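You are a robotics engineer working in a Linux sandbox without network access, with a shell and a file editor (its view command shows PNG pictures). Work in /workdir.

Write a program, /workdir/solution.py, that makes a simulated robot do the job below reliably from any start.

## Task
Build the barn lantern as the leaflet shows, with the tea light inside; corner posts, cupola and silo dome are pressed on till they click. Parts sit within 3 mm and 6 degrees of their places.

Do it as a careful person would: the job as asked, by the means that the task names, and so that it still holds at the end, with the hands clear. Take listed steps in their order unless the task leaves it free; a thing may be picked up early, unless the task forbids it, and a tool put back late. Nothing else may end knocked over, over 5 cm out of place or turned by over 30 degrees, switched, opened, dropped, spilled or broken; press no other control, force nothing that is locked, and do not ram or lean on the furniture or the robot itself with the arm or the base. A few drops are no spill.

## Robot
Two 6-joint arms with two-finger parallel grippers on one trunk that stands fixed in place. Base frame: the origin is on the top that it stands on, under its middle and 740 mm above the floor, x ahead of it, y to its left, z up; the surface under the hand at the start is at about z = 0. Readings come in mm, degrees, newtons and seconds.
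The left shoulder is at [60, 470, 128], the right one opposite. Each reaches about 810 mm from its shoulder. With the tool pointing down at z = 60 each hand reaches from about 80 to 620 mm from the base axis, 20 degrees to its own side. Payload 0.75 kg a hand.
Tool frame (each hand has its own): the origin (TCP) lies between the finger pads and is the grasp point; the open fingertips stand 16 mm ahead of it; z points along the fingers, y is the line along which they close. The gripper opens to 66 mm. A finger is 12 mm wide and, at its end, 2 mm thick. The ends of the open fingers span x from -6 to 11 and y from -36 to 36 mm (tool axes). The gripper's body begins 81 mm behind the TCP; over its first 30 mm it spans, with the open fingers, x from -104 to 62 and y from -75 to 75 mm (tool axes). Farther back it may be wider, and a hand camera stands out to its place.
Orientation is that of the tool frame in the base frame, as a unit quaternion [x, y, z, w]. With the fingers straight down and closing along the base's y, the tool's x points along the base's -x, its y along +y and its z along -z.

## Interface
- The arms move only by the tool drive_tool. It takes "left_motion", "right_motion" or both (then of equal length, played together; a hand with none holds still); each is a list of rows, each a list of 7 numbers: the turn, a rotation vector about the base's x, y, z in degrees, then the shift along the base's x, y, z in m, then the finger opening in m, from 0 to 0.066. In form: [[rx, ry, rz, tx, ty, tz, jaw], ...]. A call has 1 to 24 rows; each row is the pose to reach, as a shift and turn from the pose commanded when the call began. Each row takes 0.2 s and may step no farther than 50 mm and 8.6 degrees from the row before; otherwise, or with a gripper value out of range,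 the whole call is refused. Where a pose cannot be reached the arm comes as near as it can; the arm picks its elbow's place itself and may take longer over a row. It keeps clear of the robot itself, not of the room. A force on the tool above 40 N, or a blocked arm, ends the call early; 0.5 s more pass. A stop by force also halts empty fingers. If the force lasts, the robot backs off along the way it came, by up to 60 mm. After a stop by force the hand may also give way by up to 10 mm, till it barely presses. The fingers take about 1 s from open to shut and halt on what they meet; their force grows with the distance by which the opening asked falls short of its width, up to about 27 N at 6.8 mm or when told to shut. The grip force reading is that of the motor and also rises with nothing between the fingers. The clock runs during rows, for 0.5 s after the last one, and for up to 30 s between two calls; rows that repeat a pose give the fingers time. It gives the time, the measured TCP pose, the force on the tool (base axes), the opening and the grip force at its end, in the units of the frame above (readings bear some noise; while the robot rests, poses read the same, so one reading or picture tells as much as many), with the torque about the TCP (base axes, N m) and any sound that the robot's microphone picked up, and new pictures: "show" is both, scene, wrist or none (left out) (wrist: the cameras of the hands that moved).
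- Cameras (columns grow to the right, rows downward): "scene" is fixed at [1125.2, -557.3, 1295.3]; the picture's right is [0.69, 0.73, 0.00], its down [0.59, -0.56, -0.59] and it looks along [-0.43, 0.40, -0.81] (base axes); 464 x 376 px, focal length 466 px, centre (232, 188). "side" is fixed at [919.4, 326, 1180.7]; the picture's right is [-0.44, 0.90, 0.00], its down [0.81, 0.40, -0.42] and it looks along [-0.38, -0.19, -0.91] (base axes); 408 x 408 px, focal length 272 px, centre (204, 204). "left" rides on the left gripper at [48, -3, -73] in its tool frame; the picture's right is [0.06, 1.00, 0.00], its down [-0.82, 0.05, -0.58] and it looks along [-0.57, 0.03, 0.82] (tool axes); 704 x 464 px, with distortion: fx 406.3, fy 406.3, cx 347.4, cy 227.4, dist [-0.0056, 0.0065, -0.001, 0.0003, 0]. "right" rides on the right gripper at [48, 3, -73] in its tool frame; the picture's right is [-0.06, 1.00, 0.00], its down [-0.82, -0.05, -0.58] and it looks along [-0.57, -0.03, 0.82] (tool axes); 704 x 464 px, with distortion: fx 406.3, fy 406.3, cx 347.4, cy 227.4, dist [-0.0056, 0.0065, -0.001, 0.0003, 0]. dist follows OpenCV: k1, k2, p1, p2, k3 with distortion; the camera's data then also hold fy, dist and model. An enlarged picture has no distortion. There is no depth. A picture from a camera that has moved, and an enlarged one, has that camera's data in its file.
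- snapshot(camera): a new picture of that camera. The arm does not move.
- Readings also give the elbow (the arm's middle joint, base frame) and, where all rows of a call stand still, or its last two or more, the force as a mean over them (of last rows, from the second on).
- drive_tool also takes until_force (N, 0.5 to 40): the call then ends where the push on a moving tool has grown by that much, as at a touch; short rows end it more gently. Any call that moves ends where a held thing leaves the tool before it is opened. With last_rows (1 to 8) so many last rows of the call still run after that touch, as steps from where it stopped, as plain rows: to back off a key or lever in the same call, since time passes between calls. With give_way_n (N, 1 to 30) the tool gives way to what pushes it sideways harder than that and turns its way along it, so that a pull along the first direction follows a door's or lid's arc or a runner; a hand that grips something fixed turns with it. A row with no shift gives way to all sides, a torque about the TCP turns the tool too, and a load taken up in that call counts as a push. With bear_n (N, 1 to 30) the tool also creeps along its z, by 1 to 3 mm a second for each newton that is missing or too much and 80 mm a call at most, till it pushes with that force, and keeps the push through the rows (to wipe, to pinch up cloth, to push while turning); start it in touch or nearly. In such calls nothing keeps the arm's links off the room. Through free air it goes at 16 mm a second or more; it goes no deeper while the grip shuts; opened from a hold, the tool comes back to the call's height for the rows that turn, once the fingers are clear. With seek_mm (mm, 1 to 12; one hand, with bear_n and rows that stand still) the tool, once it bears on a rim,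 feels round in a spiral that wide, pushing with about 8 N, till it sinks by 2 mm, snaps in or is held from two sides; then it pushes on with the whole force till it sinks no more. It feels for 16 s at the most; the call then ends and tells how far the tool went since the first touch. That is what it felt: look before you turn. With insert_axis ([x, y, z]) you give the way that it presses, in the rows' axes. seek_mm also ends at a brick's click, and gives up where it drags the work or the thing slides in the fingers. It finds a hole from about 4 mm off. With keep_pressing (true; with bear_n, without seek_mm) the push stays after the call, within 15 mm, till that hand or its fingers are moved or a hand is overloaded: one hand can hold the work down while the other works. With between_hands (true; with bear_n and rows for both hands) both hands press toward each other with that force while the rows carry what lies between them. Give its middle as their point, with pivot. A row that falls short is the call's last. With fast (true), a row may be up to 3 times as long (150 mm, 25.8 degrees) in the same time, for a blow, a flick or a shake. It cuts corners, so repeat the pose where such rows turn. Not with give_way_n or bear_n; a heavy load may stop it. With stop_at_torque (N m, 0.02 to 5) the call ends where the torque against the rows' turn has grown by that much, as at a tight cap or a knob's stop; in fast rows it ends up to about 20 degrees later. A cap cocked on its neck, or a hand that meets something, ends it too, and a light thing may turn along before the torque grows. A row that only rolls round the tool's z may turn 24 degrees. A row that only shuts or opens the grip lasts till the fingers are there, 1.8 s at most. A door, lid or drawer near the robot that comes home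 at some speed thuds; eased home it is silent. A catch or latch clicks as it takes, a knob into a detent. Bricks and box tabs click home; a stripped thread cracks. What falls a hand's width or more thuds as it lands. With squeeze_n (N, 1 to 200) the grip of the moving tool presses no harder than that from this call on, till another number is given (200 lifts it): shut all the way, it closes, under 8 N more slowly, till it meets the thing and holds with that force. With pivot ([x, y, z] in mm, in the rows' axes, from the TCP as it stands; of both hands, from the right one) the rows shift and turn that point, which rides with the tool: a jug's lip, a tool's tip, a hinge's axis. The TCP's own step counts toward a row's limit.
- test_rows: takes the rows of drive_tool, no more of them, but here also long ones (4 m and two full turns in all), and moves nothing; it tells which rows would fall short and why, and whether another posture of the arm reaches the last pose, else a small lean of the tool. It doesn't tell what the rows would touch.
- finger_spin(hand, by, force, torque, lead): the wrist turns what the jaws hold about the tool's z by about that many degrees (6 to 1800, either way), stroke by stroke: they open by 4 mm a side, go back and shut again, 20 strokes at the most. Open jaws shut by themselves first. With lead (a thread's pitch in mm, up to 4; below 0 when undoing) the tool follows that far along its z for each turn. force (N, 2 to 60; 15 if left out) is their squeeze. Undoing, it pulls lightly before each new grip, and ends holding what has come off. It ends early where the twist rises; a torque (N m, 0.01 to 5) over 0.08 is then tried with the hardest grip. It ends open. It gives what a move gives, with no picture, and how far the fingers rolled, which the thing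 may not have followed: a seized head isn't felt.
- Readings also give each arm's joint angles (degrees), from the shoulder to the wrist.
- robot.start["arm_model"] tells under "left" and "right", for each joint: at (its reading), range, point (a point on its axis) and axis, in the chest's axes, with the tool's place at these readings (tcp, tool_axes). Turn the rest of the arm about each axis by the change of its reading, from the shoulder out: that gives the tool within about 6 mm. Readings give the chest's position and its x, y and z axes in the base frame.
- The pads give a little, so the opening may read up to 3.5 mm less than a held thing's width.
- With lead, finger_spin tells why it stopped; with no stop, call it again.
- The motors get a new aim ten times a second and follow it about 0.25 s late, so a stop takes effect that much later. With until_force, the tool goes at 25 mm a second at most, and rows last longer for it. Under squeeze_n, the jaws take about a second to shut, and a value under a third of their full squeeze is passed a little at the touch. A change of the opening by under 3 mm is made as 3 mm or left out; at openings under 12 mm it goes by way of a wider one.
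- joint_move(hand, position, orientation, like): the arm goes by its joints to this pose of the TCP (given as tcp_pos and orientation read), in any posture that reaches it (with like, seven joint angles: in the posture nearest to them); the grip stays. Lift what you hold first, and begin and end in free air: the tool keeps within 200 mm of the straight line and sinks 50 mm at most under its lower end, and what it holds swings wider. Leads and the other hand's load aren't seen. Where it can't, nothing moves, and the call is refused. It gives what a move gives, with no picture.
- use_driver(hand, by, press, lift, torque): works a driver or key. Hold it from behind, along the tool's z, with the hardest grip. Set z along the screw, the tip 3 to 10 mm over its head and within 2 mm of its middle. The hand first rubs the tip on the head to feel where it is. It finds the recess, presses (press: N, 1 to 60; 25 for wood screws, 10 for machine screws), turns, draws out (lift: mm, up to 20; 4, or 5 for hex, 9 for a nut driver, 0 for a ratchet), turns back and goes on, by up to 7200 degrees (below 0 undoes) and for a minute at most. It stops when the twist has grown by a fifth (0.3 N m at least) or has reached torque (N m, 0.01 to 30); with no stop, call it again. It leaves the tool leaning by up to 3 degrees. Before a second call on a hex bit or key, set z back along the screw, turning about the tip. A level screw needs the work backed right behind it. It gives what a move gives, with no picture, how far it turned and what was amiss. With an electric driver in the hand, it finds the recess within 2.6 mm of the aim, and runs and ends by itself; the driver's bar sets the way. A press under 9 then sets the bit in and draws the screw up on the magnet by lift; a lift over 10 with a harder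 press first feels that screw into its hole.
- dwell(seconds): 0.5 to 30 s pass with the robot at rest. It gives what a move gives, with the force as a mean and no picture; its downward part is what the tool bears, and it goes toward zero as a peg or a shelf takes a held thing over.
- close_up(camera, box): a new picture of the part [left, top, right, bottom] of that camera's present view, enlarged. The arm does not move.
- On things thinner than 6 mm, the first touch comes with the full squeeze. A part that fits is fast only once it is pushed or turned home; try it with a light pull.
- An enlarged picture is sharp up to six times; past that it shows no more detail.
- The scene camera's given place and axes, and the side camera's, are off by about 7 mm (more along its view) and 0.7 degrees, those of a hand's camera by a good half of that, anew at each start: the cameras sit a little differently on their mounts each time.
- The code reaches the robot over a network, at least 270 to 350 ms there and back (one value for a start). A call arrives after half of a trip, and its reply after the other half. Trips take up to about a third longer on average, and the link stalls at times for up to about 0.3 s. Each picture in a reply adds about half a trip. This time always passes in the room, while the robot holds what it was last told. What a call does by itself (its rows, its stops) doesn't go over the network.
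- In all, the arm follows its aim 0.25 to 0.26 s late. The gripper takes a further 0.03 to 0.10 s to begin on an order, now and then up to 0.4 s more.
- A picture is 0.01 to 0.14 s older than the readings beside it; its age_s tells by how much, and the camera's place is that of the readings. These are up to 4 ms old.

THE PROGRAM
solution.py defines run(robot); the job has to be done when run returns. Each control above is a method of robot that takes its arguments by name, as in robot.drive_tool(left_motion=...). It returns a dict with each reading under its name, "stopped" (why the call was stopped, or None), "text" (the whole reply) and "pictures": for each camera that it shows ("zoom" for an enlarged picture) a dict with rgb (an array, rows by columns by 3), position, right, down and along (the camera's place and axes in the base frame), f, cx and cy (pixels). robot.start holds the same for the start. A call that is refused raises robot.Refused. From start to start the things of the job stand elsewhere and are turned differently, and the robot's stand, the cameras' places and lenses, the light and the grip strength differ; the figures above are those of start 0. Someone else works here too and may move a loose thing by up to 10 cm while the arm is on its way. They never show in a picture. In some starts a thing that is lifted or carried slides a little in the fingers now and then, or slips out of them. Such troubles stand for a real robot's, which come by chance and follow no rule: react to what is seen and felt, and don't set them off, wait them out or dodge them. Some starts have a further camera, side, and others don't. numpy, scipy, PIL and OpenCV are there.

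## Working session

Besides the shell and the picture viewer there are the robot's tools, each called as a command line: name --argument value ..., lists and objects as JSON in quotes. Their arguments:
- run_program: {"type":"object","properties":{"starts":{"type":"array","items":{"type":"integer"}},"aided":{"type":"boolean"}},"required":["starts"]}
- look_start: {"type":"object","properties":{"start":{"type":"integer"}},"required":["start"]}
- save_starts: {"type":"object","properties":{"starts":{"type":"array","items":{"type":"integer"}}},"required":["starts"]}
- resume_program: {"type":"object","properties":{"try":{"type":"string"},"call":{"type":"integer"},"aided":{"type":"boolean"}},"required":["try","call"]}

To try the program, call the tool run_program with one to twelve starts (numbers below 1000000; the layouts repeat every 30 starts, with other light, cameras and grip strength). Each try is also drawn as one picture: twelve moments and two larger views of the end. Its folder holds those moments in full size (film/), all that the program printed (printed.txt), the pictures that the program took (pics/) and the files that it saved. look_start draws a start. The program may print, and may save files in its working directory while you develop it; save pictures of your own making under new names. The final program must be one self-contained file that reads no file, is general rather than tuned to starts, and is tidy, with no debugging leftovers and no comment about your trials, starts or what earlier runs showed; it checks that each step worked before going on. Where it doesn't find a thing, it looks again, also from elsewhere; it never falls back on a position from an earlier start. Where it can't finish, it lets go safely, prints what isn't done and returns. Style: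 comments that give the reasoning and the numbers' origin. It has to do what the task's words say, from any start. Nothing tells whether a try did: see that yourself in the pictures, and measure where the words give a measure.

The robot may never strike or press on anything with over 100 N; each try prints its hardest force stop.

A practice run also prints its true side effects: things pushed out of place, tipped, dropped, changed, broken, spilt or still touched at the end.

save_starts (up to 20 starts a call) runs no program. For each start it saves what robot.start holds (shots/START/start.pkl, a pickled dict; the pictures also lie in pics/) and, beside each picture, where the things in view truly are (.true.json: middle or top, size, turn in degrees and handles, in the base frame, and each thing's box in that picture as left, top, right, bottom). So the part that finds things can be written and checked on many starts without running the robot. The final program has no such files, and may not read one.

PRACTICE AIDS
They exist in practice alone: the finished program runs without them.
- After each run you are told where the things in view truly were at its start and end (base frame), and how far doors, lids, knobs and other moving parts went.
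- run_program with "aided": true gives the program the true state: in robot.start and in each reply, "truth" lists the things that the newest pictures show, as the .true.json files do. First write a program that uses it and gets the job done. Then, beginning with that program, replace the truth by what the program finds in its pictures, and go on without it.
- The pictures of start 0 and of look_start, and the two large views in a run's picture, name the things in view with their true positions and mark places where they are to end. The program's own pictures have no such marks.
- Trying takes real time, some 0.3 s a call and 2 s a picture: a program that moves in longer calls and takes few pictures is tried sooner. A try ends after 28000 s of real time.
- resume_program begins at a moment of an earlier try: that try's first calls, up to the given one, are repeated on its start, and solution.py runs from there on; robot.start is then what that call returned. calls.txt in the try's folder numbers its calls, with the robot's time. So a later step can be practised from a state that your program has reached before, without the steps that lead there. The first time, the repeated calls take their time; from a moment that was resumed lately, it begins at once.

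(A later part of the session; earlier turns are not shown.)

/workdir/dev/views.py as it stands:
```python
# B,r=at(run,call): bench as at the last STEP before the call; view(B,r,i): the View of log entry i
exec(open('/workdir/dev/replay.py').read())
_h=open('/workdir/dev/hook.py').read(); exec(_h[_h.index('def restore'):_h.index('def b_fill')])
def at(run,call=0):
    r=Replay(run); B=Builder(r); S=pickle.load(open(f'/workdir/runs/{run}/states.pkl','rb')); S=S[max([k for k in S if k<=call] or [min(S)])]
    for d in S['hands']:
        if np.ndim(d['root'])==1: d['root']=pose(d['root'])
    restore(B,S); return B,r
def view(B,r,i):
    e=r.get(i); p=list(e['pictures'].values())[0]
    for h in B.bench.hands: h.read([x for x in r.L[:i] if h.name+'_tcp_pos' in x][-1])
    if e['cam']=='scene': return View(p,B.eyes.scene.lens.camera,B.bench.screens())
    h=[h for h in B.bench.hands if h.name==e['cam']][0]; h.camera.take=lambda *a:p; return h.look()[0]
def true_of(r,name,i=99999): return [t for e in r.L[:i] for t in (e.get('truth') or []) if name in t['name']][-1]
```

```bash
cd /workdir && cat src/03_parts.py
```

```text
# ----------------------------------------------------------------------------
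# The kit and the robot as shapes. All sizes were measured in enlarged pictures.
# A part's origin is the middle of its foot.
# ----------------------------------------------------------------------------

YARD = 14.3                # height of the base's top
FELT = 8.0                 # height of a tray's top
BARN = -28.0               # the barn's middle on the base, along x
HOLES = oblong(84, 92, BARN)
SILO_AT, FENCE_AT = (62, 22), (62, -48)


def base_shape():
    s = Shape()
    corners = np.roll(oblong(184, 124), 2, 0)
    outline = np.vstack([circle(6, x, y, 12)[np.arange(3 * i, 3 * i + 4) % 12] for i, (x, y) in enumerate(corners)])
    s.prism(outline, 0, YARD, drawn=False)
    for figure in [outline, circle(19.7, BARN), circle(21.7, *SILO_AT), oblong(57, 4.8, *FENCE_AT),
                   *[oblong(10.6, 10.6, *hole) for hole in HOLES]]:
        s.paint(figure, shift(0, 0, YARD))
    return s.finish(10)


def tea_light_shape():
    s = Shape()
    s.lathe((18, 0), (19, 1.4), (19, 16.3), (17.8, 17.5), crease=False)
    s.lathe((2.2, 17.5), (4.4, 23), (3, 30), (0.4, 37), crease=False)
    s.ring(18.7, 16.7)
    return s.finish()


def post_shape():
    s = Shape()
    s.loft((oblong(7.6, 7.6), 0), (oblong(10, 10), 2), (oblong(10, 10), 8.5))
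    s.loft((oblong(8.6, 8.6), 8.5), (oblong(8.6, 8.6), 69.5), (oblong(5.6, 5.6), 72.5))
    rib, tip = span(2.4, 7, 2.4, 7), span(3.9, 7, 3.9, 7)
    for yaw in (0, 90, 180, 270):
        s.loft((rib, 8.5), (rib, 69.5), (tip, 72.5), T=turn("z", yaw))
    return s.finish()


def side_wall_shape():
    s = Shape()
    s.board(mirrored([(39.8, 0), (41.3, 3), (41.3, 64)]), figures=[oblong(22, 24, x, 38) for x in (-18, 18)])
    return s.finish()


def gable_shape(door):
    s = Shape()
    wall, gable = [(35.8, 0), (37.3, 3), (37.3, 64.5)], [(48.8, 64.5), (48.8, 66.3), (34, 90), (0, 104)]
    s.board(mirrored(wall + gable), [mirrored(wall), mirrored(gable)], [circle(11, 0, 76), door])
    return s.finish()


def roof_shape():
    s = Shape()
    edge = np.array([(0, 45.3), (34, 31.3), (54.3, 0), (56.7, 1.6), (36, 33.7), (0, 48.5)])
    slabs = [edge[i] * (side, 1) for i in ([0, 1, 4, 5], [1, 2, 3, 4]) for side in (-1, 1)]
    s.board(mirrored(edge), slabs, half=59)
    for side, y, i in itertools.product((-1, 1), (-56, 56), (3, 4)):  # where the white trim ends
        (x0, z0), (x1, z1) = edge[i], edge[i + 1]
        normal = unit((side * (z1 - z0), 0, x0 - x1))
        s.draw((side * x0, y, z0), (side * x1, y, z1), normal, normal, True)
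    s.prism(oblong(24, 24), 43.6, 60.5)
    s.lathe((4, 60.5), (4, 67.5), (3, 69))
    return s.finish(7)


def cupola_shape():
    s = Shape()
    s.lathe((11, 0), (11, 15))
    s.lathe((14, 15), (14, 16.5), (2, 25))
    s.lathe((1.5, 25), (1.5, 35.2), (0.3, 37.2), crease=False)
    for z in (4, 5, 7, 8, 10, 11):
        s.ring(11.15, z)
    return s.finish(4)


def vane_shape():
    s = Shape()
    a = np.radians(np.linspace(-166, 166, 25))
    body = np.c_[5.4 + 17 * np.cos(a), 21.5 + 8.5 * np.sin(a)]
    tail = np.array([body[-1], (-22.3, 29.3), (-19.6, 21.5), (-22.3, 13.7), body[0]])
    s.board(np.vstack([body, tail[1:4]]), [body, tail], [circle(1.6, 15.6, 23.5, 12)])
    s.lathe((5, 0), (5, 13))
    return s.finish(4)


def silo_shape():
    s = Shape()
    s.lathe((20, 0), (21, 1.5), (21, 92.2))
    s.lathe((10, 92.2), (10, 97.7), (8.5, 99.2))
    for z, edge in itertools.product((21, 37, 53, 69, 85), (-0.7, 0.7)):
        s.ring(21.2, z + edge)
    return s.finish(6)


def dome_shape():
    s = Shape()
    s.lathe((22.2, 0), *[(22.2 * np.cos(a), 9 + 14 * np.sin(a)) for a in np.radians(np.arange(0, 89, 11))],
            crease=False)
    return s.finish()


def fence_shape():
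    s = Shape()
    pickets = [(x + dx, z) for x in (24.5, 14.7, 4.9)
               for dx, z in ((3.5, 31), (3.5, 35), (0, 39), (-3.5, 35), (-3.5, 31))]
    foot = [(26.8, 0), (28, 2)]
    s.board(mirrored(foot + pickets[1:]), [mirrored(foot + [(28, 35), (24.5, 39)])],
            [oblong(3, height, x, z) for x in steps(19.6, 9.8) for height, z in ((6.2, 13), (7.3, 23.5))])
    return s.finish()


def tray_layout(side):
    """What stands in the holders of the left (1) or the right (-1) tray, and where."""
    things = [("side wall", 35, -67), ("rear wall" if side > 0 else "door wall", -5, 60),
              ("post", 105, 38), ("post", 105, 93)] + [("fence", -40, -72)] * (side > 0)
    return [(name, flat(x, side * y, FELT, 90)) for name, x, y in things]


def tray_shape(side):
    s = Shape()
    s.prism(oblong(290, 260), 0, FELT, drawn=False)
    s.paint(oblong(284, 254), shift(0, 0, FELT))
    for name, T in tray_layout(side):
        if name == "post":
            s.prism(oblong(26, 26), 0, 9, T=T)
        else:
            for y in (-6, 6):
                s.prism(oblong(42 if name in ("side wall", "fence") else 64, 7, 0, y), 0, 11.5, T=T)
    if side > 0:
        s.prism(oblong(3, 3, -105, -25), FELT, FELT + 12, drawn=False)  # a pin meant for the vane
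    return s.finish(20)


def leaflet_shape():
    """An A3 sheet that leans back from the origin; a row of steps and the dark plan view are drawn."""
    s = Shape()
    s.loft((span(-190, 2, -210, 210), 0), (span(-160, -150, -210, 210), 265), drawn=False)
    for figure in span(-210, 210, 0, 299), span(-200, 200, 93, 180), span(70, 168, 10, 78):
        s.paint(figure, shift(0, 0, 4) @ turn("y", 60) @ turn("z", 90))
    return s.finish(20)


def finger_shape(side):
    """A finger whose tip lies against the plane y = 0. Only the wedge at its end is drawn."""
    s = Shape()
    tip, neck, bulge, root = [(span(*box) * (1, side), z) for box, z in (
        ((-1.3, 8.7, -0.1, 1.45), 16), ((-13.6, 15.3, 3.3, 16.7), -18),
        ((-24, 31, 5, 26), -46), ((-18, 24, 6, 27), -72))]
    s.loft(tip, neck, crease=False)
    s.lines = s.lines[s.lines[:, [2, 5]].max(1) > 0]
    s.loft(neck, bulge, root, drawn=False)
    return s.finish(6)


def blocks(*boxes, spacing=16):
    s = Shape()
    for *outline, low, high in boxes:
        s.prism(span(*outline), low, high, drawn=False)
    return s.finish(spacing)


FINGERS = {side: finger_shape(side) for side in (-1, 1)}
# The rail in two steps, the motor, the wrist, the camera, and a bracket opposite.
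PALM = blocks((-20, 23, -77, 77, -90, -68), (-34, 32, -77, 77, -101, -87), (-41, 16, -32, 32, -135, -100),
              (-38, 38, -38, 38, -225, -135), (30, 63, -24, 24, -93, -70), (-111, -40, -26, 26, -140, -95))
FOREARM = blocks((-25, 75, -45, 45, -45, 45), (75, 160, -22, 22, -22, 22), (160, 316, -30, 30, -28, 28))
UPPER_ARM = blocks((60, 306, -25, 25, -5, 72))
PAD = np.array([3.7, 0.0, 13.0])  # the fingers flare, so they pinch here, just behind their ends


# A place on a part where the fingers can pinch it: the turn of their closing line from its y, its width
# there, a cost, and how much farther than usual the fingers reach past it. Deep is better, as parts may slide.
Pinch = collections.namedtuple("Pinch", "at yaw width cost depth", defaults=(0, 0))
Grasp = collections.namedtuple("Grasp", "tool width opening")  # the tool's pose in the part's frame


class Kind:
    """One sort of part: its shape, how it is pinched, how it may lie and how it goes into its seat.

    ways: in so many turns about its upright it fits alike. entry: how deep it goes in.
    falls: the turns from upright in which it can come to rest. stands: it needs no holder.
    hue: a strong colour at its middle, in degrees.
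    clicks: for a part that is pressed on, the height at which the fingertips press it and their gap.
    """
    ROUND = 24

    def __init__(self, shape, ways, entry, pinches, falls, stands=True, clicks=None, hue=None):
        self.shape, self.ways, self.entry = shape, ways, entry
        self.stands, self.clicks, self.hue = stands, clicks, hue
        self.rests = [np.eye(4)] + [turn(axis, degrees) for axis, degrees in falls]
        self.spins = np.array([turn("z", 360 * i / ways) for i in range(ways)])
        # One row for each way of holding it; the poses in a row differ by turns that leave the part alike.
        rows = [(flat(*at, yaw + flip) @ turn("y", 180 - slant) @ pose(depth * UP - PAD), width, cost, slant)
                for at, yaw, width, cost, depth in pinches
                for flip in (0, 180)[:1 + ways % 2] for slant in steps(140, 5)]
        tools, self.widths, self.costs, self.slants = map(np.array, zip(*rows))
        self.tools = self.spins @ tools[:, None]

    def grasp(self, row, way):
        return Grasp(self.tools[row, way], self.widths[row], min(1.1 * self.widths[row] + 14, 66))


def board_kind(shape, entry, deep, shallow, aside):
    """A 4 mm board. It is pinched at the height deep, or else at the height shallow, there also to one side."""
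    pinches = [Pinch((0, 0, deep), 0, 4)]
    pinches += [Pinch((x, 0, shallow), 0, 4, 0.5 + abs(x) / 40) for x in (0, -aside, aside)]
    return Kind(shape, 2, entry, pinches, [("x", 90)], stands=False)


KIT = {
    # The base is pinched by the rims between its recesses and its edge.
    "base": Kind(base_shape(), 1, 0, [Pinch((62, 55.9, 12.5), 0, 24.3), Pinch((90.9, 22, 12.5), 90, 14.3),
                                      Pinch((BARN, 43.9, 12.5), 0, 48.3), Pinch((BARN, -43.9, 12.5), 0, 48.3)], []),
    "tea light": Kind(tea_light_shape(), Kind.ROUND, 8,
                      [Pinch((0, 0, 13.5), 0, 38), Pinch((0, 0, 15.5), 0, 38, 0.4), Pinch((0, 0, 24.5), 0, 8.8, 1.5)],
                      [("y", 90), ("y", 133)], hue=38),
    "post": Kind(post_shape(), 4, 8.5, [Pinch((0, 0, 56), 0, 14), Pinch((0, 0, 62), 0, 14, 0.5)], [("y", 89)],
                 stands=False, clicks=(72.5, 0)),
    "side wall": board_kind(side_wall_shape(), 64, 50, 57, 15),
    "rear wall": board_kind(gable_shape(span(-19, 19, 10, 48)), 64, 91, 81, 20),
    "door wall": board_kind(gable_shape(span(-19.5, 19.5, 0, 45.5)), 64, 91, 81, 20),
    "roof": Kind(roof_shape(), 2, 12,
                 [Pinch((0, 0, 51), 90, 24), Pinch((0, 0, 54), 90, 24, 0.6), Pinch((0, 0, 54.5), 0, 24, 0.7)],
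                 [("x", 90), ("y", 123), ("y", 135)]),
    "cupola": Kind(cupola_shape(), Kind.ROUND, 8.5, [Pinch((0, 0, 14.5), 0, 28, 0, 4), Pinch((0, 0, 13.5), 0, 28, 0.4)],
                   [("y", 78), ("y", 124)], clicks=(21.5, 14)),
    # The fish is pinched by its flanks, or from nose to tail. Lying, it offers only its hub,
    # so that pinch is forgiven some of the cost of the flat hand which it needs.
    "vane": Kind(vane_shape(), 1, 12.5,
                 [Pinch((3, 0, 21), 0, 4), Pinch((0, 0, 23), 0, 4, 0.3), Pinch((0, 0, 21.5), 90, 44.5, 1, 8),
                  Pinch((0, 0, 5.5), 90, 10, -1.5)], [("x", 98), ("x", -98)], hue=207),
    "silo": Kind(silo_shape(), Kind.ROUND, 8, [Pinch((0, 0, 76), 0, 42), Pinch((0, 0, 62), 0, 42, 0.3, 6)],
                 [("y", 90)]),
    "dome": Kind(dome_shape(), Kind.ROUND, 7, [Pinch((0, 0, z), 0, 44.4, (z - 5.5) / 5) for z in (5.5, 7, 8.5)],
                 [("y", 180)], clicks=(22.3, 14)),
    "fence": board_kind(fence_shape(), 8, 23, 25, 14),
}

# The leaflet's steps in their order: for each part, what it sits on and where in that thing's frame.
LEAFLET = [
    [("tea light", "base", shift(BARN, 0, YARD - 8))],
    [("post", "base", shift(*hole, YARD - 8.5)) for hole in HOLES],
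    [("side wall", "base", flat(BARN + x, 0, YARD, 90)) for x in (-42, 42)],
    [("rear wall", "base", shift(BARN, 46, YARD)), ("door wall", "base", shift(BARN, -46, YARD))],
    [("roof", "base", shift(BARN, 0, 73))],
    [("cupola", "roof", shift(0, 0, 60.5))],
    [("vane", "cupola", flat(0, 0, 24.8, 180))],
    [("silo", "base", shift(*SILO_AT, YARD - 8))],
    [("dome", "silo", shift(0, 0, 92.2))],
    [("fence", "base", shift(*FENCE_AT, YARD - 8))],
]
```

```bash
cd /workdir && cat src/02_shape.py src/04_fit.py
```

```text
# ----------------------------------------------------------------------------
# Shapes: the lines that a camera sees, and convex pieces that hide or collide
# ----------------------------------------------------------------------------

def circle(r, x=0.0, y=0.0, n=40):
    a = np.arange(n) * 2 * np.pi / n
    return np.c_[x + r * np.cos(a), y + r * np.sin(a)]


def oblong(w, h, x=0.0, y=0.0):
    return np.array([(-1, -1), (1, -1), (1, 1), (-1, 1)]) * (w / 2, h / 2) + (x, y)


def span(x0, x1, y0, y1):
    return oblong(x1 - x0, y1 - y0, (x0 + x1) / 2, (y0 + y1) / 2)


def mirrored(half):
    """A closed outline from its right half, given from the bottom up."""
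    return np.array(list(half) + [(-x, z) for x, z in half[::-1] if x > 0], float)


def lattice(*axes):
    return np.stack(np.meshgrid(*axes, indexing="ij"), -1).reshape(-1, len(axes)).astype(float)


def steps(reach, step):
    return step * np.arange(-round(reach / step), round(reach / step) + 1)


class Shape:
    CREASE = np.cos(np.radians(20))  # a flatter bend shows only as an outline

    def __init__(self):
        self.lines = np.zeros((0, 13))  # two ends, two face normals, 1 for a crease or paint
        self.pieces = []                # the corners of each convex piece

    def draw(self, a, b, n1, n2, crease=None):
        a, b, n1, n2 = np.broadcast_arrays(*np.atleast_2d(a, b, n1, n2))
        crease = (n1 * n2).sum(1) < self.CREASE if crease is None else np.full(len(a), crease)
        self.lines = np.vstack([self.lines, np.c_[a, b, n1, n2, crease]])

    def paint(self, outline, T):
        """A figure in the xy plane of T that is seen from its +z side."""
        P = apply(T, np.c_[outline, np.zeros(len(outline))])
        self.draw(P, np.roll(P, -1, 0), T[:3, 2], T[:3, 2], True)

    def loft(self, *levels, T=np.eye(4), drawn=True, solid=True, crease=None):
        """The convex piece through outlines given as (outline, height)."""
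        points = apply(T, np.vstack([np.c_[o, np.full(len(o), z)] for o, z in levels]))
        if solid:
            self.pieces.append(points)
        if drawn:
            hull = ConvexHull(points)
            normals = hull.equations[:, :3]
            bent = (normals[:, None] * normals[hull.neighbors]).sum(2) < 0.99999
            i, k = np.nonzero(bent & (hull.neighbors > np.arange(len(normals))[:, None]))
            self.draw(points[hull.simplices[i, k - 1]], points[hull.simplices[i, k - 2]],
                      normals[i], normals[hull.neighbors[i, k]], crease)

    def prism(self, outline, low, high, **options):
        self.loft((outline, low), (outline, high), **options)

    def lathe(self, *profile, crease=None):
        """A convex turned piece about z; the profile lists (radius, height)."""
        self.loft(*[(circle(r), z) for r, z in profile], solid=False, crease=crease)
        self.loft(*[(circle(r, n=16), z) for r, z in profile], drawn=False)

    def ring(self, r, z):
        P = np.c_[circle(r), np.full(40, z)]
        self.draw(P, np.roll(P, -1, 0), unit(P * (1, 1, 0)), unit(P * (1, 1, 0)), True)

    def board(self, outline, pieces=None, figures=(), half=2.0):
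        """A board in the xz plane: its anticlockwise outline, and figures on both faces."""
        P = np.insert(np.asarray(outline, float), 1, 0.0, axis=1)
        Q, y = np.roll(P, -1, 0), np.array([0, 1.0, 0])
        normals = unit(np.cross(Q - P, -y))
        self.draw(P - half * y, P + half * y, np.roll(normals, 1, 0), normals)
        for side in (-y, y):
            self.draw(P + half * side, Q + half * side, normals, side)
        for piece in pieces or [outline]:
            self.prism(piece, -half, half, T=turn("x", 90), drawn=False)
        for figure, side in itertools.product(figures, (-1, 1)):
            self.paint(figure * (1, side), turn("x", 90 * side) @ shift(0, 0, half))

    def finish(self, spacing=5.0):
        """Works out the pieces' planes, and a cloud of points on them that lie so far apart."""
        hulls = [ConvexHull(piece) for piece in self.pieces]
        planes = [np.unique(hull.equations.round(4), axis=0) for hull in hulls]
        for i, (faces, piece) in enumerate(zip(planes, self.pieces)):
            if np.ptp(piece, axis=0).min() > 80:  # planes along a big piece's edges keep distances true there
                normals = unit([a[:3] + b[:3] for a, b in itertools.combinations(faces, 2) if a[:3] @ b[:3] > -0.9])
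                planes[i] = np.vstack([faces, np.c_[normals, -(piece @ normals.T).max(0)]])
        self.planes, self.first = np.vstack(planes), np.cumsum([0] + [len(p) for p in planes[:-1]])
        self.corners = np.vstack(self.pieces)
        self.low, self.high = self.corners.min(0), self.corners.max(0)
        self.middle = (self.low + self.high) / 2
        self.radius = np.linalg.norm(self.corners - self.middle, axis=1).max()
        cloud = [self.corners]
        for triangle in np.vstack([hull.points[hull.simplices] for hull in hulls]):
            shares = lattice(*[np.linspace(0, 1, int(np.ptp(triangle, axis=0).max() / spacing) + 2)] * 2)
            cloud.append(triangle[0] + shares[shares.sum(1) < 1.001] @ (triangle[1:] - triangle[0]))
        cloud = np.vstack(cloud)
        self.cloud = cloud[np.unique(np.round(cloud / spacing) @ (1, 1e3, 1e6), return_index=True)[1]]
        return self

    def distance(self, points):
        """How far points lie outside (never too much; below 0 inside)."""
        d = np.maximum(self.low - points, points - self.high).max(1)
        near = d < 20 + self.radius / 5
        if near.any():
            beyond = points[near] @ self.planes[:, :3].T + self.planes[:, 3]
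            d[near] = np.maximum(d[near], np.maximum.reduceat(beyond, self.first, axis=1).min(1))
        return d

    def hides(self, points, eye, grow):
        """Which points have the shape, grown by so much, between them and the eye."""
        hidden = np.zeros(len(points), bool)
        ray = eye - points
        t = np.clip(((self.middle - points) * ray).sum(1) / (ray * ray).sum(1), 0, 1)
        near = np.linalg.norm(points + t[:, None] * ray - self.middle, axis=1) < self.radius + 2 * abs(grow)
        if near.any():
            out = points[near] @ self.planes[:, :3].T + (self.planes[:, 3] - grow)
            rate = ray[near] @ self.planes[:, :3].T
            cross = -out / np.where(np.abs(rate) < 1e-9, 1e-9, rate)
            enter = np.maximum.reduceat(np.where(rate < -1e-9, cross, 0), self.first, axis=1)
            leave = np.minimum.reduceat(np.where(rate >= -1e-9, cross, 1), self.first, axis=1)
            housing = 1 - 25 / np.linalg.norm(ray[near], axis=1, keepdims=True)  # a camera's own hides nothing
            hidden[near] = (np.maximum(enter, 0) < np.minimum(leave, housing)).any(1)
        return hidden


def joined(members):
    """One shape to look for, made of several that are given as (shape, pose)."""
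    whole = Shape()
    for shape, T in members:
        L, R = shape.lines, T[:3, :3].T
        moved = np.c_[apply(T, L[:, :3]), apply(T, L[:, 3:6]), L[:, 6:9] @ R, L[:, 9:12] @ R, L[:, 12]]
        whole.lines = np.vstack([whole.lines, moved])
        whole.pieces += [apply(T, piece) for piece in shape.pieces]
    return whole.finish(50)


def resting(shape, R):
    """The pose, turned by R, in which a shape lies on the plane z = 0 with its middle over the origin."""
    return shift(*-apply(R, shape.middle)[:2], -apply(R, shape.corners)[:, 2].min()) @ R


# ----------------------------------------------------------------------------
# Vision: poses are fitted so that the shapes' lines lie on the pictures' edges
# ----------------------------------------------------------------------------

class Frame:
    """A pose in its parent's frame. With a shape it is a body that can be seen and touched."""

    def __init__(self, local, parent=None, shape=None, grow=-0.15):
        self.local, self.parent, self.shape = local, parent, shape
        self.grow = grow  # how much larger it counts, where it hides things or is to be kept clear of

    @property
    def world(self):
        return self.local if self.parent is None else self.parent.world @ self.local

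    def put(self, world, parent=None):
        self.parent = parent
        self.local = world if parent is None else inv(parent.world) @ world

    def chain(self):
        return [self] + (self.parent.chain() if self.parent else [])

    @property
    def middle(self):
        return apply(self.world, self.shape.middle)


def camera_pose(picture):
    axes = np.c_[picture["right"], picture["down"], picture["along"]]
    return pose(picture["position"], Rotation.from_matrix(axes).as_matrix())


def unhidden(points, eyes, bodies, own=None):
    """Which points have none of these bodies between them and their eye."""
    eyes, free = np.broadcast_to(eyes, points.shape), np.ones(len(points), bool)
    for body in dict.fromkeys(bodies):
        back, grow = inv(body.world), -0.15 if body is own else body.grow
        free[free] = ~body.shape.hides(apply(back, points[free]), apply(back, eyes[free]), grow)
    return free


class View:
    """A picture, the frame of its camera, and the robot's pieces that stood in the way."""
    BINS = 8

    def __init__(self, picture, camera, screens=()):
        self.picture, self.camera, self.screens = picture, camera, list(screens)
        self.rgb = np.asarray(picture["rgb"])
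        self.f = np.array([picture["f"], picture.get("fy", picture["f"])], float)
        self.centre = np.array([picture["cx"], picture["cy"]]) - 0.5  # array index of the axis
        self.dist = np.array(picture["dist"], float) if picture.get("dist") is not None else None
        self.size = np.array(self.rgb.shape[1::-1])
        self.smooth = cv2.GaussianBlur(self.rgb.astype(np.float32), (0, 0), 0.8)
        self.maps = {}

    @property
    def eye(self):
        return self.camera.world[:3, 3]

    def pixels(self, P):
        """Pixels of points given in the camera's frame."""
        xy = P[..., :2] / np.maximum(P[..., 2:], 1.0)
        if self.dist is not None:
            k1, k2, p1, p2, k3 = self.dist
            x, y = np.clip(xy[..., 0], -2, 2), np.clip(xy[..., 1], -2, 2)
            r2 = x * x + y * y
            xy = xy * (1 + r2 * (k1 + r2 * (k2 + r2 * k3)))[..., None] + np.stack(
                [2 * p1 * x * y + p2 * (r2 + 2 * x * x), p1 * (r2 + 2 * y * y) + 2 * p2 * x * y], -1)
        return xy * self.f + self.centre

    def project(self, points):
        return self.pixels(apply(inv(self.camera.world), points))

    def on_plane(self, pixels, z):
        """Where the rays of these pixels meet the level plane at z."""
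        T = self.camera.world
        xy = (np.asarray(pixels, float).reshape(-1, 2) - self.centre) / self.f
        rays = np.c_[xy, np.ones(len(xy))] @ T[:3, :3].T
        return T[:3, 3] + rays * ((z - T[2, 3]) / np.minimum(rays[:, 2:], -0.02))

    def inside(self, uv, margin=2):
        return ((uv > margin) & (uv < self.size - 1 - margin)).all(-1)

    def scale(self, point):
        """Pixels for each millimetre at that point."""
        return self.f[0] / max(apply(inv(self.camera.world), point)[2], 20)

    def shows(self, points, bodies):
        shown = self.inside(self.project(points), 8)
        shown[shown] = unhidden(points[shown], self.eye, [*bodies, *self.screens])
        return shown

    def outline(self, body, bodies, spacing=5.0, limit=500):
        """Points on the body's visible lines (own frame), their pixels and normals in the picture.

        With None for bodies, nothing but the body itself hides any, not even the picture's edge.
        """
        T = inv(self.camera.world) @ body.world
        L = body.shape.lines
        sight = unit(inv(T)[:3, 3] - (L[:, :3] + L[:, 3:6]) / 2)
        f1, f2 = (sight * L[:, 6:9]).sum(1), (sight * L[:, 9:12]).sum(1)
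        L = L[(f1 * f2 < 0) | ((L[:, 12] > 0) & (np.maximum(f1, f2) > 0.1))]
        a, b = apply(T, L[:, :3]), apply(T, L[:, 3:6])
        length = np.linalg.norm(self.pixels(a) - self.pixels(b), axis=1) * (np.minimum(a[:, 2], b[:, 2]) > 15)
        ends = np.r_[0, np.cumsum(length)]
        s = np.arange(spacing / 2, ends[-1], max(spacing, ends[-1] / (8 * limit)))
        i = np.searchsorted(ends, s, "right") - 1
        along = L[i, 3:6] - L[i, :3]
        P = L[i, :3] + along * ((s - ends[i]) / length[i])[:, None]
        uv = self.pixels(apply(T, P))
        keep = np.flatnonzero(self.inside(uv) | (bodies is None))
        keep = keep[::len(keep) // (2 * limit) + 1]
        hiders = [body] if bodies is None else [body, *bodies, *self.screens]
        keep = keep[unhidden(apply(body.world, P[keep]), self.eye, hiders, body)]
        P, uv = P[keep], uv[keep]
        t = unit(self.pixels(apply(T, P + 0.1 * unit(along[keep]))) - uv)
        return P, uv, t[:, ::-1] * (1, -1)

    def edges_across(self, uv, normals, reach):
        """The strongest edges on each search line: offsets in pixels, and strengths from 0 to 1."""
        steps = np.arange(-reach - 2, reach + 3, dtype=float)
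        tangents = normals[:, ::-1] * (1, -1)
        profile = 0
        for side in (-1.5, 0, 1.5):
            at = ((uv + side * tangents)[:, None] + steps[:, None] * normals[:, None]).astype(np.float32)
            profile = profile + cv2.remap(self.smooth, at, None, cv2.INTER_LINEAR, borderMode=cv2.BORDER_REPLICATE) / 3
        slope = np.linalg.norm(profile[:, 2:] - profile[:, :-2], axis=2) / 2
        before, mid, after = slope[:, :-2], slope[:, 1:-1], slope[:, 2:]
        peak = (mid >= before) & (mid > after)
        offset = steps[2:-2] + 0.5 * (before - after) / np.minimum(before - 2 * mid + after, -1e-6) * peak
        # Grain gives slopes up to about 2 grey levels a pixel; from 10 on an edge is beyond doubt.
        strength = np.clip(mid - 1.5, 0, None) * peak
        best = np.argsort(-strength, axis=1)[:, :6]
        strength = np.take_along_axis(strength, best, 1)
        return np.take_along_axis(offset, best, 1), strength / (strength + 4)

    def edge_maps(self, slack):
        """For each direction of a normal, how much of such an edge lies within slack pixels, in per cent.

        Returns the maps, and how many pixels lie between their entries.
        """
        stride = (slack + 1) // 2
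        if slack not in self.maps:
            gx, gy = (cv2.Sobel(self.smooth, cv2.CV_32F, *d, scale=1 / 8) for d in ((1, 0), (0, 1)))
            xx, xy, yy = (cv2.GaussianBlur((a * b).sum(2), (0, 0), 0.7) for a, b in ((gx, gx), (gx, gy), (gy, gy)))
            maps = []
            for a in np.arange(self.BINS) * np.pi / self.BINS:
                c, s = np.float32(np.cos(a)), np.float32(np.sin(a))
                across = np.sqrt(np.abs(c * c * xx + 2 * c * s * xy + s * s * yy))
                along = np.sqrt(np.abs(s * s * xx - 2 * c * s * xy + c * c * yy))
                g = np.clip(across - 2 * along - 0.8, 0, None)
                g = cv2.dilate(g / (g + 4), np.ones((2 * slack - 1,) * 2, np.uint8))
                # Amid clutter an edge is met by chance, so it counts for less there.
                g = cv2.GaussianBlur(g, (0, 0), 0.6 * slack) - 0.6 * cv2.blur(g, (8 * slack + 9,) * 2)
                maps.append(np.pad(np.int8(100 * g[::stride, ::stride][1:-1, 1:-1]), 1))
            self.maps[slack] = np.array(maps)
        return self.maps[slack], stride

    def tinted(self, points, hue):
        """Which points are seen within about 7 mm of a strong colour with this hue, in degrees."""
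        h, s, v = cv2.split(cv2.cvtColor(self.smooth / 255, cv2.COLOR_RGB2HSV))
        mask = np.uint8((np.abs(wrap(h - hue)) < 22) & (s > 0.4) & (v > 0.12))
        mask = cv2.dilate(mask, np.ones((int(14 * self.scale(self.on_plane(self.size / 2, 0)[0])) + 1,) * 2, np.uint8))
        columns, rows = np.clip(self.project(points), 0, self.size - 1).astype(int).T
        return mask[rows, columns] > 0

    def bins(self, normals):
        return np.round(np.arctan2(normals[:, 1], normals[:, 0]) * self.BINS / np.pi).astype(int) % self.BINS


def coloured(views, points, hue, share, bodies):
    """Which points have this hue in more than that share of the views that show them."""
    tints = np.array([view.tinted(points, hue) for view in views])
    some = tints.any(0)
    some[some] = sum(view.shows(points[some], bodies) * (tint[some] - share) for view, tint in zip(views, tints)) > 0
    return some


def scan(views, body, T, shifts, slack, bodies=None, shown=None):
    """How well the body's lines lie within slack mm of edges, at pose T plus each shift.

    Over small shifts the bodies hide the same lines; else shown tells for each view and shift whether it is in sight.
    """
    total, count = np.zeros(len(shifts)), np.full(len(shifts), 15.0 * len(views) ** 0.5)
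    for view, there in zip(views, shown or np.ones((len(views), len(shifts)), bool)):
        if there.any():
            ghost = Frame(pose(shifts[there].mean(0)) @ T, None, body.shape)
            P, _, normals = view.outline(ghost, bodies, 3, 60 if shown else 150)
            maps, stride = view.edge_maps(int(np.clip(round(slack * view.scale(ghost.middle)), 1, 8)))
            C, (height, width), centre = view.camera.world, maps.shape[1:], np.float32(view.centre / stride + 0.5)
            near = np.float32(apply(inv(C) @ T, P)) + np.float32(shifts[there] @ C[:3, :3])[:, None]
            depth = np.maximum(near[..., 2], 10) / np.float32(view.f[0] / stride)
            u = np.clip((near[..., 0] / depth + centre[0]).astype(int), 0, width - 1)
            v = np.clip((near[..., 1] / depth + centre[1]).astype(int), 0, height - 1)
            total[there] += maps.take((view.bins(normals) * height + v) * width + u).sum(1) / 100
            count[there] += len(P)
    return total / count


def fit(views, seen, free, bodies=(), slack=(3.0, 1.0)):
    """Moves the free frames until the seen bodies' lines lie on edges in all views.

    free maps each frame to how well it is known: six deviations (mm, degrees) about its own axes.
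    slack gives for each round how far, in mm, a line may lie from its edge. Every point weighs all
    edges near it, ever more narrowly, so that shadows and clutter lose their pull.
    Returns for each seen body and view the number of points, and the share that lie on an edge.
    """
    column = {f: slice(6 * i, 6 * i + 6) for i, f in enumerate(free)}
    start = {f: f.local.copy() for f in free}
    # Sizes are known only to some tenths of a millimetre, so a small thing's size says little about its distance.
    swell = np.zeros(len(seen))
    prior = 1 / np.r_[np.ravel(list(free.values())), [0.3 / body.shape.radius ** 1.15 for body in seen]] ** 2
    report = {}
    for reach_mm in slack:
        sets = []
        for view, (k, body) in itertools.product(views, enumerate(seen)):
            P, uv, normals = view.outline(body, bodies)
            report[body, view] = (0, 0.0)
            if len(P) >= 4:
                reach = int(np.clip(reach_mm * view.scale(body.middle), 3, 60))
                offsets, strengths = view.edges_across(uv, normals, reach)
                sets.append((view, k, P, normals, (uv * normals).sum(1)[:, None] + offsets, strengths, reach))
        for step in range(7):
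            H = np.diag(prior)
            g = -prior * np.concatenate([untwist(inv(start[f]) @ f.local) for f in free] + [swell])
            for view, k, P, normals, edges, strengths, reach in sets:
                body, C = seen[k], view.camera.world
                W = apply(body.world, P + swell[k] * (P - body.shape.middle))
                Pc = apply(inv(C), W)
                miss = edges - (view.pixels(Pc) * normals).sum(1)[:, None]
                width = max(0.9, 0.15 * view.f[0] / Pc[0, 2], reach * 0.6 ** (step + 1))
                like = strengths * np.exp(-0.5 * (miss / width) ** 2)
                share = like / (like.sum(1, keepdims=True) + 0.12)
                weight = share.sum(1)
                error = (share * miss).sum(1) / (weight + 1e-9)
                # Neighbouring points err alike, hence the extra 1.5 pixels.
                weight = weight / (width + 1.5) ** 2
                n = normals * view.f / Pc[:, 2:]
                pull = np.c_[n, -(n * Pc[:, :2]).sum(1) / Pc[:, 2]] @ C[:3, :3].T
                J = np.zeros((len(P), len(prior)))
                J[:, k - len(seen)] = (pull * (W - body.middle)).sum(1)
                for sign, frame in ((1, body), (-1, view.camera)):
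                    for f in set(frame.chain()) & set(free):
                        F = f.world
                        J[:, column[f]] += sign * np.c_[pull @ F[:3, :3],
                                                        np.radians(np.cross(W - F[:3, 3], pull)) @ F[:3, :3]]
                H += J.T @ (J * weight[:, None])
                g += J.T @ (weight * error)
                near = np.abs(miss) < max(1.6, 0.25 * view.f[0] / Pc[0, 2])
                report[body, view] = (len(P), float(((strengths > 0.15) & near).any(1).mean()))
            change = np.linalg.solve(H, g)
            swell += change[-len(seen):]
            for f in free:
                f.local = f.local @ twist(change[column[f]])
    return report


def tally(report, bodies):
    counts = np.array([v for (body, _), v in report.items() if body in bodies] + [(6, 0.0)])
    return counts[:, 0].sum(), counts.prod(1).sum()


def agreement(report, *bodies):
    """The share of the bodies' lines that fit found on edges; few points count for less."""
    points, hits = tally(report, bodies)
    return hits / points


def refuted(report, *bodies, below=0.45):
    """Whether enough of the bodies should have been in sight to say that they are not there."""
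    points, hits = tally(report, bodies)
    return points > 60 and hits < below * points


def cameras_of(views):
    """The hands' cameras as free frames, with the play that the calibration leaves them."""
    return {view.camera.parent: (0.6, 0.6, 0.6, 0.2, 0.2, 0.2) for view in views if view.camera.parent}


def refit(views, body, T, play, bodies, slack):
    """Fits the body from pose T on, with play given in the table's axes. Returns agreement and pose."""
    pivot = Frame(pose(apply(T, body.shape.middle)))
    ghost = Frame(inv(pivot.world) @ T, pivot, body.shape)
    cameras = {frame: frame.local for frame in cameras_of(views)}
    report = fit(views, [ghost], {pivot: play, **cameras_of(views)}, [b for b in bodies if b is not body], slack)
    for frame in cameras:  # this is only a trial
        frame.local = cameras[frame]
    return agreement(report, ghost), ghost.world


Match = collections.namedtuple("Match", "sharpness agreement pose")


def search(views, body, turns, places, play, bodies, slack, tile=130.0, tries=6):
    """Tries the body with each turn at each place, fits the likeliest and returns them, best first."""
    hints, others = [], [b for b in bodies if b is not body]
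    tiles = np.floor((places[:, :2] - places[:, :2].min(0)) / tile) @ (1, 1000)
    for here in (places[tiles == t] for t in np.unique(tiles)):
        sight = {"bodies": others}
        if np.ptp(places, axis=0).max() > 45:
            sight = {"shown": [view.shows(here + apply(turns[0], body.shape.middle), others) for view in views]}
        for R in turns:
            scores = scan(views, body, R, here, slack, **sight)
            hints.append((scores.max(), pose(here[scores.argmax()]) @ R))
    matches, tried = [], []
    for _, T in sorted(hints, key=lambda hint: -hint[0]):
        corners = apply(T, body.shape.corners)
        if len(tried) < tries and all(np.abs(corners - other).max() > 4 * slack for other in tried):
            tried.append(corners)
            share, T = refit(views, body, T, play, bodies, (2 * slack, slack, slack / 2))
            matches.append(Match(scan(views, body, T, np.zeros((1, 3)), 0, others)[0], share, T))
    return sorted(matches, key=lambda match: -match.sharpness * match.agreement)
```

```bash
cd /workdir && cat dev/fixtest.py dev/mkover.py dev/hook.py dev/sub.py; cat n.sh; ls runs | tail -30; df -h . | tail -1
```

```text
exec(open('/workdir/dev/fake.py').read())
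import multiprocessing as mp
O=pickle.load(open('/workdir/data/over.pkl','rb'))
def one(k):
    o=O[k]; r=FakeRobot(0); r.start=o['start']; B=Builder(r); b=B.bench
    for h in b.hands: h.read(o['reply'])
    v=View(o['pic'],B.eyes.scene.lens.camera,b.screens()); out=[]
    for j,(thing,centre,reach,turns) in enumerate([(b.base,(510,0),(200,300),yawed(0,180,7.5)),(b.leaflet,(290,0),(150,250),yawed(0,33,3)),*[(t,(500,290*s),(180,250),yawed(0,36,4)) for s,t in b.trays.items()]]):
        if str(j) not in sys.argv[1]: continue
        M=search([v],B.eyes.laden.get(thing,thing),turns,around(centre,reach,7),LEVEL,[],6,250)
        T=v.camera.world@o['truth'][j]; d=lambda m,T:np.abs(apply(m.pose-T,thing.shape.corners))[:,:2].max()
        o2=[m for m in M if d(m,M[0].pose)>25][:1]
        out.append('%s d%3.0f '%(thing.name[:4],d(M[0],T))+' '.join('%.2f/%.2f'%m[:2] for m in M[:1]+o2))
    return k[4:].ljust(8)+' | '.join(out)
if __name__=='__main__':
    with mp.Pool(2) as p: print('\n'.join(p.map(one,list(O))))
exec(open('/workdir/dev/views.py').read())
f='/workdir/data/over.pkl'; O=pickle.load(open(f,'rb')) if os.path.exists(f) else {}
for g in sorted(glob.glob('/workdir/runs/0[2-9]*/states.pkl')):
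    run_=g.split('/')[-2]
    if run_ in O or not pickle.load(open(g,'rb')) or not os.path.exists(g[:-10]+'pics'): continue
    B,r=at(run_); i=[j for j in range(1,20) if r.L[j]['cam']=='scene'][0]
    O[run_]=dict(start=r.start,pic=list(r.get(i)['pictures'].values())[0],reply=[x for x in r.L[:i] if 'left_tcp_pos' in x][-1],
      truth=[inv(B.eyes.scene.lens.camera.world)@t.world for t in (B.bench.base,B.bench.leaflet,*B.bench.trays.values())])
pickle.dump(O,open(f,'wb')); print(len(O))


# ======== dev hooks ========
import pickle,time,traceback,sys,base64,zlib,os
np.set_printoptions(precision=2,suppress=True,linewidth=200)
NAMES={'barn yard base':'base','barn rear wall':'rear wall','led tea light':'tea light','barn silo':'silo','barn door wall':'door wall','barn cupola':'cupola','picket fence':'fence','fish weather vane':'vane','barn side wall':'side wall','silo dome':'dome','barn corner post':'post','barn roof':'roof'}
RESUME=None; STOP_AFTER=None; LINES=[]
def angle_between(a,b): return np.degrees(np.arccos(np.clip(unit(a)@unit(b),-1,1)))
def note(*a):
    LINES.append('%4d %6.1f '%(len(R.log)-1+R.n0,R.log[-1].get('clock') or R.clock)+' '.join('%.2f'%x if isinstance(x,float) else str(x) for x in a))
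class Rec:
    def __init__(s,r): s.r=r; s.start=r.start; s.Refused=r.Refused; s.log=[]; s.tag=None; s.truth=[]; s.n0=0; s.clock=0; s.states={}; s.add('start',r.start,{})
    def add(s,what,r,k):
        d={a:b for a,b in r.items() if a!='pictures'}; d['pics']={c:{a:b for a,b in p.items() if a!='rgb'} for c,p in (r.get('pictures') or {}).items()}
        d.update(what=what,n=len(s.log),args=k,tag=s.tag,cam=k.get('camera'),wall=time.time(),cpu=time.process_time()); s.log.append(d)
        s.clock=r.get('clock') or s.clock
        if r.get('truth') and d['pics']: s.truth=r['truth']+[t for t in s.truth if t['name'] not in [u['name'] for u in r['truth']]]
        if len(s.log)>1:
            if r.get('stopped'): note('STOP',r['stopped'])
            for l in r.get('text','').split('\n'):
                if any(w in l.lower() for w in ('sound','click','thud','crack','heard','short')): note('TEXT',l[:200])
        return r
    def __getattr__(s,n): return lambda **k: s.add(n,getattr(s.r,n)(**k),k)
    def save(s): pickle.dump(s.log,open('log.pkl','wb')); pickle.dump(s.states,open('states.pkl','wb')); open('notes.txt','w').write('\n'.join(LINES)+'\n')
def terr(p):
    c=[t for t in R.truth if NAMES.get(t['name'])==p.name]
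    if not c: return '-'
    t=min(c,key=lambda t:np.linalg.norm(p.middle-t['centre']))
    return 'err %s tilt %.0f/%s'%((p.middle-t['centre']).round(1),angle_between(p.world[:3,2],UP),t.get('tilt'))
def overlay(name,views,seen,bodies):
    ims=[]
    for v in views:
        im=np.zeros((464,704,3),'u1'); im[:v.size[1],:v.size[0]]=v.rgb[:464,:704,::-1]
        for b in seen:
            for u in v.outline(b,bodies,6,2000)[1]: cv2.circle(im,tuple(int(round(a*16)) for a in u),12,(0,255,255) if b is seen[0] else (255,255,0),-1,cv2.LINE_AA,4)
        ims.append(im)
    if ims: cv2.imwrite('ov_%04d_%s.jpg'%(len(R.log)-1+R.n0,name.replace(' ','')),np.hstack(ims))
def wrap_method(cls,name,before=None,after=None):
    f=getattr(cls,name)
    def g(s,*a,**k):
        c=before(s,*a,**k) if before else None
        r=f(s,*a,**k)
        if after: after(s,r,c,*a,**k)
        return r
    setattr(cls,name,g)
def rel(part,seat): return untwist(inv(seat.world)@seat.alike(part.world))
SH=[]
_agreement=agreement
def agreement(*a):
    SH.append(_agreement(*a)); return SH[-1]
def a_gauge(s,r,c,views,part,seat=None,*a,**k):
    s.share,s.tries=max(SH),len(SH)
    P=part.parent.world@pose(PAD) if part.parent else pose(part.middle)
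    note('  gauge',part.name,'' if r else 'FAILED','ag',float(s.share),'v%d'%len(views),'t%d'%s.tries,'chg',untwist(inv(P)@part.world@inv(c[0])@P).round(1),terr(part),*(('seat',rel(part,seat).round(1),'base',untwist(inv(c[1])@s.bench.base.world)[[0,1,5]].round(1)) if seat else ()))
    overlay(part.name,views[1::2],[part]+(s.bench.lantern() if seat else []),s.bench.things())
wrap_method(Eyes,'gauge',lambda s,v,p,*a,**k:(p.world,s.bench.base.world,SH.clear()),a_gauge)
wrap_method(Eyes,'take_stock',None,lambda s,r,c:note('stock',*['%s:%s'%(p.name,terr(p) if p.known else 'UNKNOWN') for p in s.bench.parts if not p.known or p.kind.stands],*[(h.name,h.offsets.round(1).tolist()) for h in s.bench.hands]))
wrap_method(Eyes,'check_base',lambda s,*a:s.bench.base.world,lambda s,r,c,*a:note('  base at',s.bench.base.middle.round(),round(yaw_of(s.bench.base.world)),'chg',untwist(inv(c)@s.bench.base.world).round(1),terr(s.bench.base)))
wrap_method(Eyes,'locate',None,lambda s,r,c,p,*a:note('  locate',p.name,r,p.middle.round(),terr(p)))
wrap_method(Builder,'pick',lambda s,h,p,g:p.world,lambda s,r,c,h,p,g:note('  picked',p.name,'gap',h.gap,'off',untwist(inv(c@g.tool@pose(PAD))@h.tool@pose(PAD))[:3].round(1)))
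def b_carry(s,p): note('CARRY',p.part.name,p.hand.name,'cost',float(p.cost),'slant',round(angle_between(p.grasp.tool[:3,2],-UP)),'from',p.part.middle.round(),'to',p.seat.middle.round(),'' if p.seat.parent else 'DETOUR')
def a_carry(s,r,c,p):
    if STOP_AFTER and STOP_AFTER(s,p): raise KeyboardInterrupt
wrap_method(Builder,'carry_out',b_carry,a_carry)
TRACE=None
def tr(s,push=0): TRACE.append('(%.1f %.1f %.1f%s)'%(*(apply(s.tool,TRACE[0][1])-apply(*TRACE[0])),' p%.0f'%push if push else ''))
def b_lower(s,home,at,*a):
    global TRACE; TRACE=[(home,at)]; tr(s)
def a_lower(s,r,c,*a):
    global TRACE; T=TRACE[1:]; note('  sink','CLICK'*s.bench.clicked,*(T if len(T)<8 else T[:2]+['..%d..'%(len(T)-6)]+T[-4:]),'f%.0f'%s.force[2]); TRACE=None
def a_follow(s,r,c,path,push=0,**k):
    if TRACE: tr(s,push)
wrap_method(Hand,'sink',b_lower,a_lower); wrap_method(Arm,'follow',None,a_follow)
def state(B):
    b=B.bench; st=dict(R.start0); st['pictures']={c:{**{k:v for k,v in p.items() if k!='rgb'},'shape':np.shape(p['rgb'])} for c,p in st['pictures'].items()}; st.pop('truth',0)
    return dict(start=st,clock=R.clock,hands=[{k:getattr(h,k) for k in ('offsets','root','learnt','aim','aim_known','jaw','q','gap')}|{'m':h.mount.local} for h in b.hands],scene=B.eyes.scene.lens.camera.local,
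        things=[(t.world,t.known) for t in (b.base,b.leaflet,*b.trays.values(),*b.parts)],seats=[(b.parts.index(x.part),x.clicked) if x.part else None for x in b.seats])
def restore(B,S):
    b=B.bench
    for h,d in zip(b.hands,S['hands']):
        for k,v in d.items(): setattr(h,k,v)
        h.mount.local=d['m']; h.frame.local=h.tool
    B.eyes.scene.lens.camera.local=S['scene']
    for t,(T,k) in zip((b.base,b.leaflet,*b.trays.values(),*b.parts),S['things']): t.put(T); t.known=k
    for x,i in zip(b.seats,S['seats']):
        if i is not None: x.clicked=i[1]; x.fill(b.parts[i[0]])
def b_fill(s,seats,*a):
    R.states[len(R.log)-1+R.n0]=pickle.loads(pickle.dumps(state(s))); note('STEP',seats[0].name,len(seats)); R.save()
wrap_method(Builder,'look_round',b_fill)
wrap_method(Eyes,'calibrate',None,lambda s,r,c:note('CAL',r,MISS[0].round(1)))
MISS=[np.zeros(1)]
wrap_method(Eyes,'solve_arms',None,lambda s,r,c,*a:MISS.__setitem__(0,r))
def a_tray(s,r,c,tray):
    if not np.allclose(c,tray.world):
        t=[t for t in R.truth if 'tray' in t['name']]
        t=min(t,key=lambda t:np.linalg.norm(tray.middle[:2]-np.array(t['centre'])[:2])) if t else None
        note('TRAY',untwist(inv(c)@tray.world).round(1),'err now',(tray.middle-t['centre']).round(1) if t else '-','ag',float(SH[-1]) if SH else 0.)
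        overlay('tray',[r],[tray],s.bench.things())
wrap_method(Eyes,'check_tray',lambda s,t:t.world,a_tray)
wrap_method(Eyes,'seek',lambda s,p:note('SEEK',p.name))
wrap_method(Builder,'press_home',lambda s,x:note('PRESS',x.name))
wrap_method(Builder,'confirm',None,lambda s,r,c,h,p,x,**k:note('DONE',p.name,'clicked' if x.clicked else untwist(inv(x.home)@x.local).round(1)))
wrap_method(Builder,'finish',None,lambda s,r,c:_print('seats',sum(x.done for x in s.bench.seats),'setbacks',sum('Setback' in l for l in LINES)))
_print=print
def print(*a):
    note('PRINT',*a)
_run=run
def run(robot):
    global R
    R=Rec(robot)
    if RESUME:
        SS=pickle.loads(zlib.decompress(base64.b64decode(RESUME)))
        n0,S=min(SS,key=lambda x:abs(x[1]['clock']-robot.start['clock']))
        R.n0=n0; st=dict(S['start']); st['pictures']={c:dict(p,rgb=np.zeros(p['shape'],'u1')) for c,p in st['pictures'].items()}; R.start=st
        Builder.prepare=lambda B:restore(B,S)
    R.start0=R.start
    try: _run(R)
    except KeyboardInterrupt: pass
    except Exception as e: note('EXC',*[f.name+':'+f.line[:50] for f in traceback.extract_tb(e.__traceback__)[-4:] if f.name!='g'],repr(e)); _print('EXC',repr(e))
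    finally: R.save(); _print('cpu %.0f wall %.0f'%(time.process_time(),R.log[-1]['wall']-R.log[0]['wall']))
def sub(f,a,b):
    f=f if '/' in f else [x for x in __import__('glob').glob('/workdir/src/*.py') if f in x.split('/')[-1]][0]
    s=open(f).read(); assert s.count(a)==1,(f,a,s.count(a)); open(f,'w').write(s.replace(a,b))
def between(f,a,z,b):
    f=f if '/' in f else [x for x in __import__('glob').glob('/workdir/src/*.py') if f in x.split('/')[-1]][0]
    s=open(f).read(); assert s.count(a)==1,(f,a,s.count(a)); i=s.index(a); j=s.index(z,i+1) if z else len(s); open(f,'w').write(s[:i]+b+s[j:])
#!/bin/bash
# n.sh run [from-call] [to-call] [width]
awk -v a=${2:-0} -v b=${3:-99999} '$1>=a && $1<=b' runs/$1/notes.txt | grep -v ' stock ' | cut -c1-5,12- | sed 's/  */ /g; s/\[ /[/g; s/ base \[.*//; s/\.\([] ]\)/\1/g; s/ \]/]/g; s/-0\([] ]\)/0\1/g; s/\([ (\[-]\)0\./\1./g' | cut -c1-${4:-260}
021_start1
021_start13
021_start14
021_start15
021_start16
021_start19
021_start4
021_start6
022_start13
022_start14
022_start16
022_start19
022_start4
022_start6
023_start11
023_start17
023_start18
023_start3
023_start30
023_start35
023_start37
023_start9
024_start31
024_start32
024_start33
024_start36
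024_start38
024_start40
024_start42
024_start46
/dev/vda        252G   11G   71G  14% /
```

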